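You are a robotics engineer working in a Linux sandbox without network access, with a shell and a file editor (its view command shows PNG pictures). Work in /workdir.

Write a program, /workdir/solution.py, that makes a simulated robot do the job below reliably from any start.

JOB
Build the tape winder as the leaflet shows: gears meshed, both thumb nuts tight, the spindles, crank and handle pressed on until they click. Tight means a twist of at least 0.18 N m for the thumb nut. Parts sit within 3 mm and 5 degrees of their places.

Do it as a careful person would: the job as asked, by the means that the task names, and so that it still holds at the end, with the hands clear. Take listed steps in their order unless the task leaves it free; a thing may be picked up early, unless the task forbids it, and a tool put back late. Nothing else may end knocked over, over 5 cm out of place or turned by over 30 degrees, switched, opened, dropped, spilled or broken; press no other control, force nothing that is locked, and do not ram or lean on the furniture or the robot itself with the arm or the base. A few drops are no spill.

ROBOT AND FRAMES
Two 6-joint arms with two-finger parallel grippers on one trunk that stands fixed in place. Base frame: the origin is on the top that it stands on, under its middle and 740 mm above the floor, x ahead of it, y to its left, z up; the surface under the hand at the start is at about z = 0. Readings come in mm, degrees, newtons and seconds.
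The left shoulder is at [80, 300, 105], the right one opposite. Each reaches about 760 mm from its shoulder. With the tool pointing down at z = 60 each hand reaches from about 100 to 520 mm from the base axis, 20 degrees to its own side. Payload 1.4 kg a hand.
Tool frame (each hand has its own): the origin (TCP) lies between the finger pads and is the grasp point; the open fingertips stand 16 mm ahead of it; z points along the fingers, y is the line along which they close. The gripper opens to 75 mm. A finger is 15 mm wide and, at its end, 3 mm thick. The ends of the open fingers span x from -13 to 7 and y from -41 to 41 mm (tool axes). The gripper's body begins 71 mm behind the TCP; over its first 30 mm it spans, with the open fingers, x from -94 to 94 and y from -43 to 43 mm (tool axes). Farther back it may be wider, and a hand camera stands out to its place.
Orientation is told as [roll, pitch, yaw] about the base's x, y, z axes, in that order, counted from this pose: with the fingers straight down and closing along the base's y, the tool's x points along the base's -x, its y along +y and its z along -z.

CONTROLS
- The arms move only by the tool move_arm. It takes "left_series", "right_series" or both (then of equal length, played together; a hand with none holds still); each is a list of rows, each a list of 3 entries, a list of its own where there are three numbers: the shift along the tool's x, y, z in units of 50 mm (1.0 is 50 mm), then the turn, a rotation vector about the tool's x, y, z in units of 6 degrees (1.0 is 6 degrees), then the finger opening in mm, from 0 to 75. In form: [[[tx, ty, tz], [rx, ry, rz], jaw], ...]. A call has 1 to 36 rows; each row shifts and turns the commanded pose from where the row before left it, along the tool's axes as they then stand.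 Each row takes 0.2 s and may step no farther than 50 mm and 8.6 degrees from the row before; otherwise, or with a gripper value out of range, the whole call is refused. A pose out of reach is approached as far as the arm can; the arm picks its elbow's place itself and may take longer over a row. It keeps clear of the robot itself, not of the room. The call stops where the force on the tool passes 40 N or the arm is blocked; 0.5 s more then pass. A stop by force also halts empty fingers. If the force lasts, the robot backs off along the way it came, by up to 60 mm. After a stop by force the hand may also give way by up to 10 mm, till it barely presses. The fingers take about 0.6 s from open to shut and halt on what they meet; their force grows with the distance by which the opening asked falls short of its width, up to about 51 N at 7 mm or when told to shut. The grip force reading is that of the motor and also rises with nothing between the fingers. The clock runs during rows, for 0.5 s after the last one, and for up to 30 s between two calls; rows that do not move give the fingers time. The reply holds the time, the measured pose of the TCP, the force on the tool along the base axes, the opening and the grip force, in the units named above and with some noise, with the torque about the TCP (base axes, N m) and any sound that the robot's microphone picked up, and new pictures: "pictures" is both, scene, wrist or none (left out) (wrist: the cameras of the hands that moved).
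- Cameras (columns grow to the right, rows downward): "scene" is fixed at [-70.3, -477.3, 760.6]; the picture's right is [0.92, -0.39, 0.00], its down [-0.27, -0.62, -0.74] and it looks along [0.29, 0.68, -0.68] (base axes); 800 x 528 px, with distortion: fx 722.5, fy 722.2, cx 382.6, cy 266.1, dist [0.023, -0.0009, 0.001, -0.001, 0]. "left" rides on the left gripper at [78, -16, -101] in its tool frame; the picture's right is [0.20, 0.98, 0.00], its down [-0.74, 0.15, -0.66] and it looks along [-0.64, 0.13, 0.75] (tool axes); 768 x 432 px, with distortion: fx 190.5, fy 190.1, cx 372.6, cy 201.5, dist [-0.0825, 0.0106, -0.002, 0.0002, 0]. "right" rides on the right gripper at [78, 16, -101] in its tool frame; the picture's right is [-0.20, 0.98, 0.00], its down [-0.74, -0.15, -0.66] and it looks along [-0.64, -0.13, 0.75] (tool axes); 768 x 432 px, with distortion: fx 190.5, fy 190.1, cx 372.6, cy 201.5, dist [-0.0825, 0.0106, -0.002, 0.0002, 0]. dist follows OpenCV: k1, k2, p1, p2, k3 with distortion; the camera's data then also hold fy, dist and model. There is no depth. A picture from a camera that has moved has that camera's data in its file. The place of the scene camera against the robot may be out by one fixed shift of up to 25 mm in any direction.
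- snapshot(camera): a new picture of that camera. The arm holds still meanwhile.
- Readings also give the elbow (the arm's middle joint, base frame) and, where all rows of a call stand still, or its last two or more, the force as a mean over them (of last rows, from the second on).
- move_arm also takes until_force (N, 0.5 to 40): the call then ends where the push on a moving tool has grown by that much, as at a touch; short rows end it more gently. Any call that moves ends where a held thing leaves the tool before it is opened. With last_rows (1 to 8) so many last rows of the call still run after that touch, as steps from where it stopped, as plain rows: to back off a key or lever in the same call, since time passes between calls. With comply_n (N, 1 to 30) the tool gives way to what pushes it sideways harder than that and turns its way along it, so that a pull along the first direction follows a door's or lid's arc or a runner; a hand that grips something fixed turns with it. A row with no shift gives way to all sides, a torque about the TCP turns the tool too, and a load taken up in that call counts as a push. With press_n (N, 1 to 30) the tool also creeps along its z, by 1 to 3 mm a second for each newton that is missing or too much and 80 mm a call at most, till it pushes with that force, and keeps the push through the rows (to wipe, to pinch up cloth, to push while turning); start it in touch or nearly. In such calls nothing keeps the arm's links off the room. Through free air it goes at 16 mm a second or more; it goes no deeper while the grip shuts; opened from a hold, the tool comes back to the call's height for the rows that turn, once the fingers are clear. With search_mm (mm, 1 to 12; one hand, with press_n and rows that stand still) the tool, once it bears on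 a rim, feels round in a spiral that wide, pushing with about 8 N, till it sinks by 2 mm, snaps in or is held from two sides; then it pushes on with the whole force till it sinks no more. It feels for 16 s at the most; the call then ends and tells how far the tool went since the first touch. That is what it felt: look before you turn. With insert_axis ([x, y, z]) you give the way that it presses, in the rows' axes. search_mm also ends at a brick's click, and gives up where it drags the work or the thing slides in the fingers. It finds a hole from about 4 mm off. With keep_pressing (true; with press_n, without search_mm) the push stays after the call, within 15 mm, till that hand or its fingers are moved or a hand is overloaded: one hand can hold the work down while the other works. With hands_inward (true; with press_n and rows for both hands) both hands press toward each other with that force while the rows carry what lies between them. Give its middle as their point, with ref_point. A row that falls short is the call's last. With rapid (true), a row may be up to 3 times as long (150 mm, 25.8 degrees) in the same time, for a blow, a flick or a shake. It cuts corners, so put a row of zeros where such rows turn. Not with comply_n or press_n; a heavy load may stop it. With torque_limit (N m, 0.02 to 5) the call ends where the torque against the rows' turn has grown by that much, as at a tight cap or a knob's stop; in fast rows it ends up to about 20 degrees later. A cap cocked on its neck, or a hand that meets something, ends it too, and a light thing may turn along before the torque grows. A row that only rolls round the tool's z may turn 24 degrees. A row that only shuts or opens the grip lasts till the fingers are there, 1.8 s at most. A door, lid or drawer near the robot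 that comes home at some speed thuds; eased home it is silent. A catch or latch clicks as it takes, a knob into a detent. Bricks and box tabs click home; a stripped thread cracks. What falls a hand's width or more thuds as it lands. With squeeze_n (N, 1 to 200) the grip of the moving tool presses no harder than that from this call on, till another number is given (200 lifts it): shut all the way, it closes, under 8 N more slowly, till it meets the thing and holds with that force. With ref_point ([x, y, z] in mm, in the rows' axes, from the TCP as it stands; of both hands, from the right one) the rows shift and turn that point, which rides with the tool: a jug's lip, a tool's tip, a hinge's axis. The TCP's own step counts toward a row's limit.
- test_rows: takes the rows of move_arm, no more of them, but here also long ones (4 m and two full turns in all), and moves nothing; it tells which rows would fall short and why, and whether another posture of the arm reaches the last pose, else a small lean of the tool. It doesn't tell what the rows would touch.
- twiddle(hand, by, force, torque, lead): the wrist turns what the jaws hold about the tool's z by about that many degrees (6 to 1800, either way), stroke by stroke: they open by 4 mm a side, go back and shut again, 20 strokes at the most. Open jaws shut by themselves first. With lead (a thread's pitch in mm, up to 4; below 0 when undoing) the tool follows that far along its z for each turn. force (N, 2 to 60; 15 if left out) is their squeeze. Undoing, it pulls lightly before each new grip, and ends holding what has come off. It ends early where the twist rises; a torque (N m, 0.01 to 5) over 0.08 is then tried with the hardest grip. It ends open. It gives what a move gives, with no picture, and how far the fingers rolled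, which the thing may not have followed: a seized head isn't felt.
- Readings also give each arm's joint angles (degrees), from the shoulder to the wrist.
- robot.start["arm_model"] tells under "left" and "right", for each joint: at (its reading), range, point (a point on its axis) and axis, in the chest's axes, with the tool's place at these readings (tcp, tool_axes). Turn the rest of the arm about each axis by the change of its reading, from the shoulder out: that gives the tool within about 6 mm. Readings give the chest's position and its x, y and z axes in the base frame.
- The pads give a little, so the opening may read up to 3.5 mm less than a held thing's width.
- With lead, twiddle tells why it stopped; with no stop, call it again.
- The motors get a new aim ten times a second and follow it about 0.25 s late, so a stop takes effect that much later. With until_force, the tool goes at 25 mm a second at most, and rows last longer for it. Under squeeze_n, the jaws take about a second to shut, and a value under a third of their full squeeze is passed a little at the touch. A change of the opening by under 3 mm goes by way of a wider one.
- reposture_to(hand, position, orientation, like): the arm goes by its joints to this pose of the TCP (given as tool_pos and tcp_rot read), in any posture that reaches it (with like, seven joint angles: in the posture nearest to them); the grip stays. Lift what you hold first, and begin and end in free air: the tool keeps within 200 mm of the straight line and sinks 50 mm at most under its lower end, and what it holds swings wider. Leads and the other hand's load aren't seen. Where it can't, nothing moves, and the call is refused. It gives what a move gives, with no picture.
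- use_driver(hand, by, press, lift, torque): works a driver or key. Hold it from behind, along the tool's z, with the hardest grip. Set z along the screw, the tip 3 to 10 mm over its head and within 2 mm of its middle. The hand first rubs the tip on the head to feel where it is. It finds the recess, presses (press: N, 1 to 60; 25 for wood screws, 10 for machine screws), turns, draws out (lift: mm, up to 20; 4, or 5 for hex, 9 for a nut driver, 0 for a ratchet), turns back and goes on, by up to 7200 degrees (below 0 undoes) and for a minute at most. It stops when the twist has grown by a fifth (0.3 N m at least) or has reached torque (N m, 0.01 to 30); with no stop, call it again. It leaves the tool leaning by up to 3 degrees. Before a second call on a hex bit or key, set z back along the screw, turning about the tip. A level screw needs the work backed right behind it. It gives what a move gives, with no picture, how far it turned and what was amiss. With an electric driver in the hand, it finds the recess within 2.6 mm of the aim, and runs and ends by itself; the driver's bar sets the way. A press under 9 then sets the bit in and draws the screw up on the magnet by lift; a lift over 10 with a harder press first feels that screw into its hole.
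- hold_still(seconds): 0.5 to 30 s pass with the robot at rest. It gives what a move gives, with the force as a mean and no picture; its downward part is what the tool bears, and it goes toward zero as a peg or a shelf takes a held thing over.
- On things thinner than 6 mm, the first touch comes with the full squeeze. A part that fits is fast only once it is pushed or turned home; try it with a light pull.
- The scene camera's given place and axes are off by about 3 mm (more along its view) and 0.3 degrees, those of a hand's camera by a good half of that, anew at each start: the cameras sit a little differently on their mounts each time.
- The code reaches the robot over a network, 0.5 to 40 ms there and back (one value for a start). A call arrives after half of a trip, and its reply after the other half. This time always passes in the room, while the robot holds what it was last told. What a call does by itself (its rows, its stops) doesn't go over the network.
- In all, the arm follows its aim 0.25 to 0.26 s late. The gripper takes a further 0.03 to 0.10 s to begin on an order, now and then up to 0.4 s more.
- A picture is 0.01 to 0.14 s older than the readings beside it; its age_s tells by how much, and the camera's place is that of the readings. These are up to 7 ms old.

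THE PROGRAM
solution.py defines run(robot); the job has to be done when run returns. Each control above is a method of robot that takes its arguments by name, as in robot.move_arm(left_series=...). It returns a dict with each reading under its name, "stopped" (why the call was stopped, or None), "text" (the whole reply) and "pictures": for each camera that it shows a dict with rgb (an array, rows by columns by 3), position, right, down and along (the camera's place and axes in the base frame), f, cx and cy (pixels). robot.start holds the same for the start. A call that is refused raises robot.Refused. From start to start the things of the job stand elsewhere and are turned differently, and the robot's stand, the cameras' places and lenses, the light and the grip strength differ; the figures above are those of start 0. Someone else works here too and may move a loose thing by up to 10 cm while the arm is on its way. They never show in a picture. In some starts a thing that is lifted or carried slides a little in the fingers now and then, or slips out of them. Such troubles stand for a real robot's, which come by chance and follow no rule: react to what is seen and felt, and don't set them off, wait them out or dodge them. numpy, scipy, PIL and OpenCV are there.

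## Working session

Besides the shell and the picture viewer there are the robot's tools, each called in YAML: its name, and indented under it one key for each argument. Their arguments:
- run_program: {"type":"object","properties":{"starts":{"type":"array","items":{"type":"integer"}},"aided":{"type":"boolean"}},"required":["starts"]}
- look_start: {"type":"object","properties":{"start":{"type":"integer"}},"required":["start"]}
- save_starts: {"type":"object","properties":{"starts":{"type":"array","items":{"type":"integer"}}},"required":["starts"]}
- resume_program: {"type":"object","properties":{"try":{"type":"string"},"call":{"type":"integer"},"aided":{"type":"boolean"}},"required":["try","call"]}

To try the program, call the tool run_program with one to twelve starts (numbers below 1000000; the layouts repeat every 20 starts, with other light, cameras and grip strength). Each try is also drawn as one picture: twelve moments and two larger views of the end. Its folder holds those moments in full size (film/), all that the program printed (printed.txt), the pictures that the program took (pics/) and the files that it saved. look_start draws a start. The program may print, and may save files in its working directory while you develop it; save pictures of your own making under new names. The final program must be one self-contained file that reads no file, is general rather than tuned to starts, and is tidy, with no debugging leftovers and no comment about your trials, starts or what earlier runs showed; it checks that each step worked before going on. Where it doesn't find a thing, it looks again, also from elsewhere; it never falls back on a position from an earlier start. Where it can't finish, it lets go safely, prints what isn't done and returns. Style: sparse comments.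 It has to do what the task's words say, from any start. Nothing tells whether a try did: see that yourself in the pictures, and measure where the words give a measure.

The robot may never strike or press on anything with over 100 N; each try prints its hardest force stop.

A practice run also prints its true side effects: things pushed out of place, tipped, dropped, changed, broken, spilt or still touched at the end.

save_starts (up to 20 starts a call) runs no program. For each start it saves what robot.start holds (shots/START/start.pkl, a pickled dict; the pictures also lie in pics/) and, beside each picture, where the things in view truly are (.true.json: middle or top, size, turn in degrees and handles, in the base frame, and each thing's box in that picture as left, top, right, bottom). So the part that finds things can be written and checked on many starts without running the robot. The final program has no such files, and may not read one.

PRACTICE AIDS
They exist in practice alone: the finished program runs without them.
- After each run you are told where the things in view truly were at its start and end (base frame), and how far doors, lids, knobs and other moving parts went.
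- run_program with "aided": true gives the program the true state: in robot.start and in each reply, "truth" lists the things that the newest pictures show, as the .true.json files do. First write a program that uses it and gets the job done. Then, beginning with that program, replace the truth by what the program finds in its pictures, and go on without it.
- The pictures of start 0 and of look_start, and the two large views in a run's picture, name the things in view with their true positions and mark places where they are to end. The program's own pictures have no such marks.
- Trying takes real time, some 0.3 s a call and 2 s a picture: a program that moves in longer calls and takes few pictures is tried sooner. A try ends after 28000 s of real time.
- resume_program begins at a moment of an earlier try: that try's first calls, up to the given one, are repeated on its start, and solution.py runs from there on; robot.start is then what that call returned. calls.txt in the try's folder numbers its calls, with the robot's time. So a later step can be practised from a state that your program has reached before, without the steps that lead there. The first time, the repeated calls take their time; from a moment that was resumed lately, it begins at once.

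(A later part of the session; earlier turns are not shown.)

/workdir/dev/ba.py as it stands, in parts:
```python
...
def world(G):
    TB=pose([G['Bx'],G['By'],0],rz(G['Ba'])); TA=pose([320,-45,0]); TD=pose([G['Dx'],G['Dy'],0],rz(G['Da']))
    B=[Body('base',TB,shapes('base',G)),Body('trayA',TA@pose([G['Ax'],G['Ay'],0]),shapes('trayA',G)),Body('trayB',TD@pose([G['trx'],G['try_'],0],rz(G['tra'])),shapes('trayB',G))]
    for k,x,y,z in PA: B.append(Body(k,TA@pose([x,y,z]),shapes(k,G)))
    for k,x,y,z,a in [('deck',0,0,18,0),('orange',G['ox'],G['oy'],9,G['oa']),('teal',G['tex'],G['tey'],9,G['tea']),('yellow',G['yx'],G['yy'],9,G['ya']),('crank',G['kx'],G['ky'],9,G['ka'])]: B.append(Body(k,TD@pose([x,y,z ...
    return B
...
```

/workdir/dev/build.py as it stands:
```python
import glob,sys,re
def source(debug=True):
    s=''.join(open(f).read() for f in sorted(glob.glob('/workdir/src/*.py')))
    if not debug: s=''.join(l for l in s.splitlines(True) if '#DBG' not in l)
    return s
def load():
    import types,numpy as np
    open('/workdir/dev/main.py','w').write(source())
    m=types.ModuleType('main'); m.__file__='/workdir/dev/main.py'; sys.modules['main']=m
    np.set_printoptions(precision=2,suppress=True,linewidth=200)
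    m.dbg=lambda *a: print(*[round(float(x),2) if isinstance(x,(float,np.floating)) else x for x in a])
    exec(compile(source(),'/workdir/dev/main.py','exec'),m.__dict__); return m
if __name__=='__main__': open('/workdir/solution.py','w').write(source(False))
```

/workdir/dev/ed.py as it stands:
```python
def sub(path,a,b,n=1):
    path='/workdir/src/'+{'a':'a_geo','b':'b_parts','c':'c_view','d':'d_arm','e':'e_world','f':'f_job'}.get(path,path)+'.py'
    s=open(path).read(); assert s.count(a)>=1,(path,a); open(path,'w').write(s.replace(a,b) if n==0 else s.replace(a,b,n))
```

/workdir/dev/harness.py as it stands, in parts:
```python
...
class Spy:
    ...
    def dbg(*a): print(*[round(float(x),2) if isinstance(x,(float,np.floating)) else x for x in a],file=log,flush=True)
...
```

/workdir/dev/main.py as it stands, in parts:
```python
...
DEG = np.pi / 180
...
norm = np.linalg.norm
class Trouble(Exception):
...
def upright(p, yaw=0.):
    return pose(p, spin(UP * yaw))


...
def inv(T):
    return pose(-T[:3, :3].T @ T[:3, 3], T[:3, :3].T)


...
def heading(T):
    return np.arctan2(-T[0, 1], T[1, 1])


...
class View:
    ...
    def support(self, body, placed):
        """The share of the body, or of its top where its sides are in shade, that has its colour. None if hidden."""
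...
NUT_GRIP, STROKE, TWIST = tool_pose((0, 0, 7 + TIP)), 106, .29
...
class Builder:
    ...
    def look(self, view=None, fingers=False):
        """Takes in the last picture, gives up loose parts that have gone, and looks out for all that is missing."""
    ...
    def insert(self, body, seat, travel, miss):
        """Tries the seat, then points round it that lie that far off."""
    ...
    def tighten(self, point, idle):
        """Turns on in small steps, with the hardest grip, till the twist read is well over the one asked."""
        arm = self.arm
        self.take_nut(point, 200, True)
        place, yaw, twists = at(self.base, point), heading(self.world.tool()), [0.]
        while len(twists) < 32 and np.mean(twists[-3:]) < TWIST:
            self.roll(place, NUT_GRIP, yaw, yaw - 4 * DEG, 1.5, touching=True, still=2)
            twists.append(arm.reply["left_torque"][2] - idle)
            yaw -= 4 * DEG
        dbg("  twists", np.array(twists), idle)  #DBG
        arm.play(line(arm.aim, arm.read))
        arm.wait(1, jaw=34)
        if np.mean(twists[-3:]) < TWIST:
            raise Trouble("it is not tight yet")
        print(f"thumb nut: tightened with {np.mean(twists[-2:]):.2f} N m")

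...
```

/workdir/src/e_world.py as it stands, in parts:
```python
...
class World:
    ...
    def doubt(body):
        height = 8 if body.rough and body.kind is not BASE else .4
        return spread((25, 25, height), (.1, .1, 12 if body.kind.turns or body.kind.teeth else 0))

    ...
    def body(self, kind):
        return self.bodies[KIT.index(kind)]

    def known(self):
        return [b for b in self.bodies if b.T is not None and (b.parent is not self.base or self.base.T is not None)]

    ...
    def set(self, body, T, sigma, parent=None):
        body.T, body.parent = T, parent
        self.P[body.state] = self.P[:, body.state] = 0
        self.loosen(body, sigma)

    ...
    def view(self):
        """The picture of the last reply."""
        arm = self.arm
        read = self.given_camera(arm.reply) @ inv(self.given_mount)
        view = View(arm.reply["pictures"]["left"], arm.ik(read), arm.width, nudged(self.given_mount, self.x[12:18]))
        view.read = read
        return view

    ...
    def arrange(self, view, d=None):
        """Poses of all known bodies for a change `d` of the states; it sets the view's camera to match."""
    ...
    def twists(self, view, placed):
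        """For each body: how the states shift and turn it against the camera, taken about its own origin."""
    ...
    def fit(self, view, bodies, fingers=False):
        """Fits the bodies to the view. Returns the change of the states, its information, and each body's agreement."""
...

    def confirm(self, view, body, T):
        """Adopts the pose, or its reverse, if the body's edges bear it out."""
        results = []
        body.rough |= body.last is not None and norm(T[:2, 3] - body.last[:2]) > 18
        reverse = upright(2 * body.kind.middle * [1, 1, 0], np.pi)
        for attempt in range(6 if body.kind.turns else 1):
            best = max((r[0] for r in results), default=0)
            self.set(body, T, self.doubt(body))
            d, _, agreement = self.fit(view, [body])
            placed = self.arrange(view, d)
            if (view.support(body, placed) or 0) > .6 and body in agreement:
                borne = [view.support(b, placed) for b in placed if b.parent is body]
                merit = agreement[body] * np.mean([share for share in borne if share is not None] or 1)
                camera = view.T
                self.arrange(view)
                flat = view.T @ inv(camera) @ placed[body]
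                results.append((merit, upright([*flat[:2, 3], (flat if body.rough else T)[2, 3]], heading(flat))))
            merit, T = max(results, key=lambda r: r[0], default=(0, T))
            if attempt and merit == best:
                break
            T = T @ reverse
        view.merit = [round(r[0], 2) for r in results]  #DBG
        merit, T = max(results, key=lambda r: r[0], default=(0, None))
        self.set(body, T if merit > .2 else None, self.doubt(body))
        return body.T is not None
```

run_program:
  starts: [108,447,204,249,220,226,223,367]
  aided: false

```text
start 108: the program ran to its end; ended at 1115 s after 403 calls; force stops 0; side effects: none; picture: runs/039_start108/film.png
truly, at the start (base frame, mm): winder base middle [262.0, 193.0, 38.0], turned -94.0 degrees; ball bearing middle [239.0, 17.0, 19.0], turned -90.0 degrees; ball bearing middle [239.0, -45.0, 19.0], turned -90.0 degrees; crank gear middle [220.0, 520.0, 28.0], turned -96.0 degrees; double gear middle [207.0, 401.0, 23.0], turned -96.0 degrees; spindle gear middle [279.0, 388.0, 32.0], turned -96.0 degrees; cassette deck middle [356.0, 445.0, 26.0], turned -96.0 degrees; pillar middle [401.0, 17.0, 26.0], turned -90.0 degrees; washer middle [293.0, 17.0, 19.0], turned -90.0 degrees; pillar middle [401.0, -45.0, 26.0], turned -90.0 degrees; washer middle [293.0, -45.0, 19.0], turned -90.0 degrees; thumb nut middle [347.0, 17.0, 16.0], turned -90.0 degrees; thumb nut middle [347.0, -45.0, 16.0], turned -90.0 degrees; drive spindle middle [293.0, -107.0, 20.0], turned -90.0 degrees; idler spindle middle [347.0, -107.0, 20.0], turned -90.0 degrees; crank arm middle [291.0, 497.0, 19.0], turned -96.0 degrees
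truly, at the end (base frame, mm): winder base middle [262.0, 193.0, 38.0], turned -94.0 degrees; crank gear middle [214.0, 132.0, 37.0], turned -29.0 degrees; double gear middle [252.0, 152.0, 32.0], turned -93.0 degrees; spindle gear middle [292.0, 170.0, 41.0], turned -91.0 degrees; cassette deck middle [292.0, 191.0, 58.0], turned -94.0 degrees; washer middle [288.0, 123.0, 59.0], turned -141.0 degrees; pillar middle [297.0, 259.0, 33.0], turned -56.0 degrees; thumb nut middle [288.0, 123.0, 67.0], turned -95.0 degrees; thumb nut middle [297.0, 259.0, 67.0], turned 76.0 degrees; drive spindle middle [292.0, 170.0, 69.0], turned 7.0 degrees; idler spindle middle [294.0, 213.0, 69.0], turned -119.0 degrees; crank arm middle [200.0, 125.0, 56.0], turned -155.0 degrees; crank handle middle [182.0, 116.0, 67.0], turned 50.0 degrees; pink record cloth middle [634.0, -244.0, 15.0]; winder parts board middle [321.0, -45.0, 11.0], turned -90.0 degrees; gear board middle [281.0, 453.0, 9.0], turned -96.0 degrees
washer: it does not go on
thumb nut: it does not go on
thumb nut: tightened with 0.34 N m
thumb nut: it does not go on
thumb nut: tightened with 0.32 N m
handle: it does not go on
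The tape winder is built.

start 447: the program ran to its end; ended at 1107 s after 414 calls; force stops 0; side effects: none; picture: runs/039_start447/film.png
truly, at the start (base frame, mm): winder base middle [305.0, 200.0, 38.0], turned -90.0 degrees; ball bearing middle [239.0, 17.0, 19.0], turned -90.0 degrees; ball bearing middle [239.0, -45.0, 19.0], turned -90.0 degrees; ball bearing middle [239.0, -107.0, 19.0], turned -90.0 degrees; crank gear middle [224.0, 529.0, 28.0], turned -92.0 degrees; double gear middle [219.0, 409.0, 23.0], turned -92.0 degrees; spindle gear middle [292.0, 401.0, 32.0], turned -92.0 degrees; cassette deck middle [365.0, 463.0, 26.0], turned -92.0 degrees; pillar middle [401.0, 17.0, 26.0], turned -90.0 degrees; washer middle [293.0, 17.0, 19.0], turned -90.0 degrees; pillar middle [401.0, -45.0, 26.0], turned -90.0 degrees; washer middle [293.0, -45.0, 19.0], turned -90.0 degrees; thumb nut middle [347.0, 17.0, 16.0], turned -90.0 degrees; thumb nut middle [347.0, -45.0, 16.0], turned -90.0 degrees; drive spindle middle [293.0, -107.0, 20.0], turned -90.0 degrees; idler spindle middle [347.0, -107.0, 20.0], turned -90.0 degrees
truly, at the end (base frame, mm): winder base middle [305.0, 200.0, 38.0], turned -90.0 degrees; crank gear middle [260.0, 136.0, 37.0], turned -20.0 degrees; double gear middle [298.0, 159.0, 32.0], turned -97.0 degrees; cassette deck middle [335.0, 200.0, 58.0], turned -90.0 degrees; pillar middle [335.0, 132.0, 33.0], turned -163.0 degrees; washer middle [335.0, 132.0, 59.0], turned -135.0 degrees; washer middle [336.0, 268.0, 59.0], turned -127.0 degrees; thumb nut middle [335.0, 132.0, 67.0], turned -153.0 degrees; thumb nut middle [335.0, 268.0, 67.0], turned 128.0 degrees; drive spindle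 middle [336.0, 178.0, 69.0], turned 9.0 degrees; idler spindle middle [335.0, 221.0, 69.0], turned -115.0 degrees; crank arm middle [247.0, 128.0, 56.0], turned -150.0 degrees; crank handle middle [230.0, 119.0, 67.0], turned 59.0 degrees; pink record cloth middle [634.0, -244.0, 15.0]; winder parts board middle [320.0, -45.0, 11.0], turned -90.0 degrees; leaflet middle [591.0, 161.0, 133.0], turned -88.0 degrees
spindle gear: it does not go on
washer: it does not go on
thumb nut: tightened with 0.34 N m
thumb nut: tightened with 0.35 N m
The tape winder is built.

start 204: the program ran to its end; ended at 1067 s after 397 calls; force stops 0; side effects: none; picture: runs/039_start204/film.png
truly, at the start (base frame, mm): winder base middle [262.0, 192.0, 38.0], turned -99.0 degrees; ball bearing middle [239.0, 17.0, 19.0], turned -90.0 degrees; ball bearing middle [239.0, -45.0, 19.0], turned -90.0 degrees; ball bearing middle [239.0, -107.0, 19.0], turned -90.0 degrees; crank gear middle [229.0, 521.0, 28.0], turned -88.0 degrees; double gear middle [232.0, 401.0, 23.0], turned -88.0 degrees; spindle gear middle [306.0, 398.0, 32.0], turned -88.0 degrees; cassette deck middle [374.0, 465.0, 26.0], turned -88.0 degrees; pillar middle [401.0, 17.0, 26.0], turned -90.0 degrees; washer middle [293.0, 17.0, 19.0], turned -90.0 degrees; pillar middle [401.0, -45.0, 26.0], turned -90.0 degrees; washer middle [293.0, -45.0, 19.0], turned -90.0 degrees; thumb nut middle [347.0, 17.0, 16.0], turned -90.0 degrees; thumb nut middle [347.0, -45.0, 16.0], turned -90.0 degrees; drive spindle middle [293.0, -107.0, 20.0], turned -90.0 degrees; idler spindle middle [347.0, -107.0, 20.0], turned -90.0 degrees
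truly, at the end (base frame, mm): winder base middle [262.0, 192.0, 38.0], turned -99.0 degrees; crank gear middle [209.0, 134.0, 37.0], turned -3.0 degrees; double gear middle [249.0, 152.0, 32.0], turned -31.0 degrees; cassette deck middle [292.0, 188.0, 58.0], turned -99.0 degrees; pillar middle [281.0, 120.0, 33.0], turned -89.0 degrees; washer middle [281.0, 120.0, 59.0], turned -144.0 degrees; washer middle [302.0, 254.0, 59.0], turned -127.0 degrees; thumb nut middle [281.0, 120.0, 67.0], turned -173.0 degrees; thumb nut middle [302.0, 254.0, 67.0], turned -82.0 degrees; drive spindle middle [289.0, 166.0, 69.0], turned -3.0 degrees; idler spindle middle [295.0, 209.0, 69.0], turned -137.0 degrees; crank arm middle [194.0, 129.0, 56.0], turned -160.0 degrees; crank handle middle [175.0, 122.0, 67.0], turned 115.0 degrees; pink record cloth middle [634.0, -244.0, 15.0]; winder parts board middle [320.0, -45.0, 11.0], turned -90.0 degrees; gear board middle [299.0, 463.0, 9.0], turned -88.0 degrees
washer: it does not go on
thumb nut: tightened with 0.32 N m
thumb nut: tightened with 0.36 N m
The tape winder is built.

start 249: the program ran to its end; ended at 1085 s after 393 calls; force stops 0; side effects: none; picture: runs/039_start249/film.png
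truly, at the start (base frame, mm): winder base middle [273.0, 186.0, 38.0], turned -90.0 degrees; ball bearing middle [237.0, 8.0, 19.0], turned -90.0 degrees; ball bearing middle [237.0, -54.0, 19.0], turned -90.0 degrees; ball bearing middle [238.0, -116.0, 19.0], turned -90.0 degrees; crank gear middle [260.0, 544.0, 28.0], turned -103.0 degrees; double gear middle [233.0, 427.0, 23.0], turned -103.0 degrees; spindle gear middle [303.0, 405.0, 32.0], turned -103.0 degrees; cassette deck middle [385.0, 453.0, 26.0], turned -103.0 degrees; pillar middle [399.0, 9.0, 26.0], turned -90.0 degrees; washer middle [291.0, 8.0, 19.0], turned -90.0 degrees; pillar middle [399.0, -53.0, 26.0], turned -90.0 degrees; washer middle [291.0, -54.0, 19.0], turned -90.0 degrees; thumb nut middle [345.0, 9.0, 16.0], turned -90.0 degrees; thumb nut middle [345.0, -53.0, 16.0], turned -90.0 degrees; drive spindle middle [292.0, -116.0, 20.0], turned -90.0 degrees; idler spindle middle [346.0, -115.0, 20.0], turned -90.0 degrees
truly, at the end (base frame, mm): winder base middle [274.0, 186.0, 38.0], turned -90.0 degrees; crank gear middle [229.0, 122.0, 37.0], turned -34.0 degrees; double gear middle [267.0, 144.0, 32.0], turned -121.0 degrees; cassette deck middle [304.0, 186.0, 58.0], turned -90.0 degrees; washer middle [304.0, 118.0, 59.0], turned -124.0 degrees; washer middle [304.0, 254.0, 59.0], turned -125.0 degrees; thumb nut middle [304.0, 118.0, 67.0], turned -158.0 degrees; thumb nut middle [303.0, 254.0, 67.0], turned -60.0 degrees; drive spindle middle [304.0, 164.0, 69.0], turned 12.0 degrees; idler spindle middle [304.0, 208.0, 69.0], turned -119.0 degrees; crank arm middle [215.0, 114.0, 56.0], turned -151.0 degrees; crank handle middle [198.0, 104.0, 67.0], turned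 -147.0 degrees; pink record cloth middle [634.0, -244.0, 15.0]; winder parts board middle [318.0, -53.0, 11.0], turned -90.0 degrees; gear board middle [312.0, 470.0, 9.0], turned -103.0 degrees; leaflet middle [598.0, 188.0, 133.0], turned -97.0 degrees
thumb nut: tightened with 0.34 N m
thumb nut: tightened with 0.32 N m
crank: it does not go on
The tape winder is built.

start 220: the program ran to its end; ended at 1091 s after 415 calls; force stops 0; side effects: none; picture: runs/039_start220/film.png
truly, at the start (base frame, mm): winder base middle [305.0, 200.0, 38.0], turned -90.0 degrees; ball bearing middle [239.0, 17.0, 19.0], turned -90.0 degrees; ball bearing middle [239.0, -45.0, 19.0], turned -90.0 degrees; ball bearing middle [239.0, -107.0, 19.0], turned -90.0 degrees; crank gear middle [265.0, 532.0, 28.0], turned -98.0 degrees; double gear middle [247.0, 414.0, 23.0], turned -98.0 degrees; spindle gear middle [319.0, 398.0, 32.0], turned -98.0 degrees; cassette deck middle [397.0, 452.0, 26.0], turned -98.0 degrees; pillar middle [401.0, 17.0, 26.0], turned -90.0 degrees; washer middle [293.0, 17.0, 19.0], turned -90.0 degrees; pillar middle [401.0, -45.0, 26.0], turned -90.0 degrees; washer middle [293.0, -45.0, 19.0], turned -90.0 degrees; thumb nut middle [347.0, 17.0, 16.0], turned -90.0 degrees; thumb nut middle [347.0, -45.0, 16.0], turned -90.0 degrees; drive spindle middle [293.0, -107.0, 20.0], turned -90.0 degrees; idler spindle middle [347.0, -107.0, 20.0], turned -90.0 degrees
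truly, at the end (base frame, mm): winder base middle [305.0, 200.0, 38.0], turned -90.0 degrees; crank gear middle [261.0, 136.0, 37.0], turned -19.0 degrees; double gear middle [298.0, 158.0, 32.0], turned -99.0 degrees; cassette deck middle [336.0, 200.0, 58.0], turned -90.0 degrees; pillar middle [335.0, 133.0, 33.0], turned -163.0 degrees; washer middle [335.0, 132.0, 59.0], turned -137.0 degrees; thumb nut middle [335.0, 132.0, 67.0], turned -89.0 degrees; thumb nut middle [336.0, 268.0, 67.0], turned 126.0 degrees; drive spindle middle [336.0, 178.0, 69.0], turned 8.0 degrees; idler spindle middle [336.0, 222.0, 69.0], turned -115.0 degrees; crank arm middle [247.0, 128.0, 56.0], turned -150.0 degrees; crank handle middle [231.0, 119.0, 67.0], turned 58.0 degrees; pink record cloth middle [634.0, -244.0, 15.0]; winder parts board middle [321.0, -44.0, 11.0], turned -90.0 degrees; leaflet middle [585.0, 253.0, 133.0], turned -91.0 degrees; gear board middle [323.0, 463.0, 9.0], turned -98.0 degrees
thumb nut: it does not go on
thumb nut: tightened with 0.33 N m
thumb nut: tightened with 0.32 N m
The tape winder is built.

start 226: the program ran to its end; ended at 1239 s after 476 calls; force stops 0; side effects: none; picture: runs/039_start226/film.png
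truly, at the start (base frame, mm): winder base middle [293.0, 198.0, 38.0], turned -89.0 degrees; ball bearing middle [239.0, 17.0, 19.0], turned -90.0 degrees; ball bearing middle [239.0, -45.0, 19.0], turned -90.0 degrees; crank gear middle [267.0, 511.0, 28.0], turned -93.0 degrees; double gear middle [260.0, 391.0, 23.0], turned -93.0 degrees; spindle gear middle [332.0, 382.0, 32.0], turned -93.0 degrees; cassette deck middle [406.0, 442.0, 26.0], turned -93.0 degrees; pillar middle [401.0, 17.0, 26.0], turned -90.0 degrees; washer middle [293.0, 17.0, 19.0], turned -90.0 degrees; pillar middle [401.0, -45.0, 26.0], turned -90.0 degrees; washer middle [293.0, -45.0, 19.0], turned -90.0 degrees; thumb nut middle [347.0, 17.0, 16.0], turned -90.0 degrees; thumb nut middle [347.0, -45.0, 16.0], turned -90.0 degrees; drive spindle middle [293.0, -107.0, 20.0], turned -90.0 degrees; idler spindle middle [347.0, -107.0, 20.0], turned -90.0 degrees; crank arm middle [339.0, 491.0, 19.0], turned -93.0 degrees
truly, at the end (base frame, mm): winder base middle [294.0, 198.0, 38.0], turned -90.0 degrees; crank gear middle [250.0, 134.0, 37.0], turned -24.0 degrees; double gear middle [287.0, 157.0, 32.0], turned -69.0 degrees; spindle gear middle [325.0, 177.0, 41.0], turned -74.0 degrees; cassette deck middle [324.0, 199.0, 58.0], turned -90.0 degrees; washer middle [325.0, 131.0, 59.0], turned -121.0 degrees; pillar middle [323.0, 267.0, 33.0], turned -53.0 degrees; washer middle [324.0, 267.0, 59.0], turned -113.0 degrees; thumb nut middle [324.0, 131.0, 67.0], turned -154.0 degrees; thumb nut middle [324.0, 267.0, 67.0], turned 132.0 degrees; drive spindle middle [325.0, 177.0, 69.0], turned 31.0 degrees; idler spindle middle [324.0, 220.0, 69.0], turned -118.0 degrees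; crank arm middle [236.0, 126.0, 56.0], turned -151.0 degrees; crank handle middle [219.0, 117.0, 67.0], turned 55.0 degrees; pink record cloth middle [634.0, -244.0, 15.0]; winder parts board middle [320.0, -44.0, 11.0], turned -91.0 degrees
bearing: it does not go on
deck: it does not go on
thumb nut: tightened with 0.33 N m
thumb nut: tightened with 0.38 N m
drive spindle: it does not go on
drive spindle: it does not go on
The tape winder is built.

start 223: the program ran to its end; ended at 1164 s after 430 calls; force stops 0; side effects: none; picture: runs/039_start223/film.png
truly, at the start (base frame, mm): winder base middle [305.0, 200.0, 38.0], turned -90.0 degrees; ball bearing middle [239.0, 17.0, 19.0], turned -90.0 degrees; ball bearing middle [239.0, -45.0, 19.0], turned -90.0 degrees; ball bearing middle [239.0, -107.0, 19.0], turned -90.0 degrees; crank gear middle [243.0, 495.0, 28.0], turned -86.0 degrees; double gear middle [252.0, 376.0, 23.0], turned -86.0 degrees; spindle gear middle [325.0, 376.0, 32.0], turned -86.0 degrees; cassette deck middle [390.0, 446.0, 26.0], turned -86.0 degrees; pillar middle [401.0, 17.0, 26.0], turned -90.0 degrees; washer middle [293.0, 17.0, 19.0], turned -90.0 degrees; pillar middle [401.0, -45.0, 26.0], turned -90.0 degrees; washer middle [293.0, -45.0, 19.0], turned -90.0 degrees; thumb nut middle [347.0, 17.0, 16.0], turned -90.0 degrees; thumb nut middle [347.0, -45.0, 16.0], turned -90.0 degrees; drive spindle middle [293.0, -107.0, 20.0], turned -90.0 degrees; idler spindle middle [347.0, -107.0, 20.0], turned -90.0 degrees
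truly, at the end (base frame, mm): winder base middle [305.0, 200.0, 38.0], turned -90.0 degrees; crank gear middle [260.0, 136.0, 37.0], turned 7.0 degrees; double gear middle [298.0, 159.0, 32.0], turned -6.0 degrees; cassette deck middle [336.0, 200.0, 58.0], turned -90.0 degrees; pillar middle [335.0, 133.0, 33.0], turned -2.0 degrees; washer middle [335.0, 133.0, 59.0], turned -136.0 degrees; thumb nut middle [335.0, 132.0, 67.0], turned -155.0 degrees; thumb nut middle [335.0, 268.0, 67.0], turned -91.0 degrees; drive spindle middle [336.0, 179.0, 69.0], turned 76.0 degrees; idler spindle middle [336.0, 222.0, 69.0], turned -113.0 degrees; crank arm middle [247.0, 128.0, 56.0], turned -150.0 degrees; crank handle middle [230.0, 119.0, 67.0], turned -141.0 degrees; pink record cloth middle [634.0, -244.0, 15.0]; winder parts board middle [320.0, -44.0, 11.0], turned -90.0 degrees; gear board middle [315.0, 440.0, 9.0], turned -86.0 degrees; leaflet middle [588.0, 131.0, 133.0], turned -85.0 degrees
double gear: it does not go on
thumb nut: tightened with 0.39 N m
thumb nut: tightened with 0.34 N m
crank: it does not go on
The tape winder is built.

start 367: the program ran to its end; ended at 1115 s after 415 calls; force stops 0; side effects: none; picture: runs/039_start367/film.png
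truly, at the start (base frame, mm): winder base middle [305.0, 200.0, 38.0], turned -90.0 degrees; ball bearing middle [239.0, 17.0, 19.0], turned -90.0 degrees; ball bearing middle [239.0, -45.0, 19.0], turned -90.0 degrees; ball bearing middle [239.0, -107.0, 19.0], turned -90.0 degrees; crank gear middle [224.0, 529.0, 28.0], turned -92.0 degrees; double gear middle [219.0, 409.0, 23.0], turned -92.0 degrees; spindle gear middle [292.0, 401.0, 32.0], turned -92.0 degrees; cassette deck middle [365.0, 463.0, 26.0], turned -92.0 degrees; pillar middle [401.0, 17.0, 26.0], turned -90.0 degrees; washer middle [293.0, 17.0, 19.0], turned -90.0 degrees; pillar middle [401.0, -45.0, 26.0], turned -90.0 degrees; washer middle [293.0, -45.0, 19.0], turned -90.0 degrees; thumb nut middle [347.0, 17.0, 16.0], turned -90.0 degrees; thumb nut middle [347.0, -45.0, 16.0], turned -90.0 degrees; drive spindle middle [293.0, -107.0, 20.0], turned -90.0 degrees; idler spindle middle [347.0, -107.0, 20.0], turned -90.0 degrees
truly, at the end (base frame, mm): winder base middle [305.0, 200.0, 38.0], turned -90.0 degrees; crank gear middle [261.0, 137.0, 37.0], turned -12.0 degrees; double gear middle [298.0, 159.0, 32.0], turned -89.0 degrees; cassette deck middle [336.0, 201.0, 58.0], turned -90.0 degrees; pillar middle [335.0, 133.0, 33.0], turned -163.0 degrees; washer middle [335.0, 133.0, 59.0], turned -120.0 degrees; thumb nut middle [335.0, 132.0, 67.0], turned -155.0 degrees; thumb nut middle [335.0, 268.0, 67.0], turned -155.0 degrees; drive spindle middle [336.0, 179.0, 69.0], turned 120.0 degrees; idler spindle middle [336.0, 222.0, 69.0], turned -115.0 degrees; crank arm middle [247.0, 129.0, 56.0], turned -150.0 degrees; crank handle middle [230.0, 119.0, 67.0], turned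 57.0 degrees; pink record cloth middle [634.0, -244.0, 15.0]; winder parts board middle [321.0, -44.0, 11.0], turned -90.0 degrees; leaflet middle [591.0, 161.0, 133.0], turned -88.0 degrees; gear board middle [290.0, 466.0, 9.0], turned -92.0 degrees
thumb nut: tightened with 0.32 N m
thumb nut: it does not go on
thumb nut: tightened with 0.38 N m
crank: it does not go on
The tape winder is built.
```

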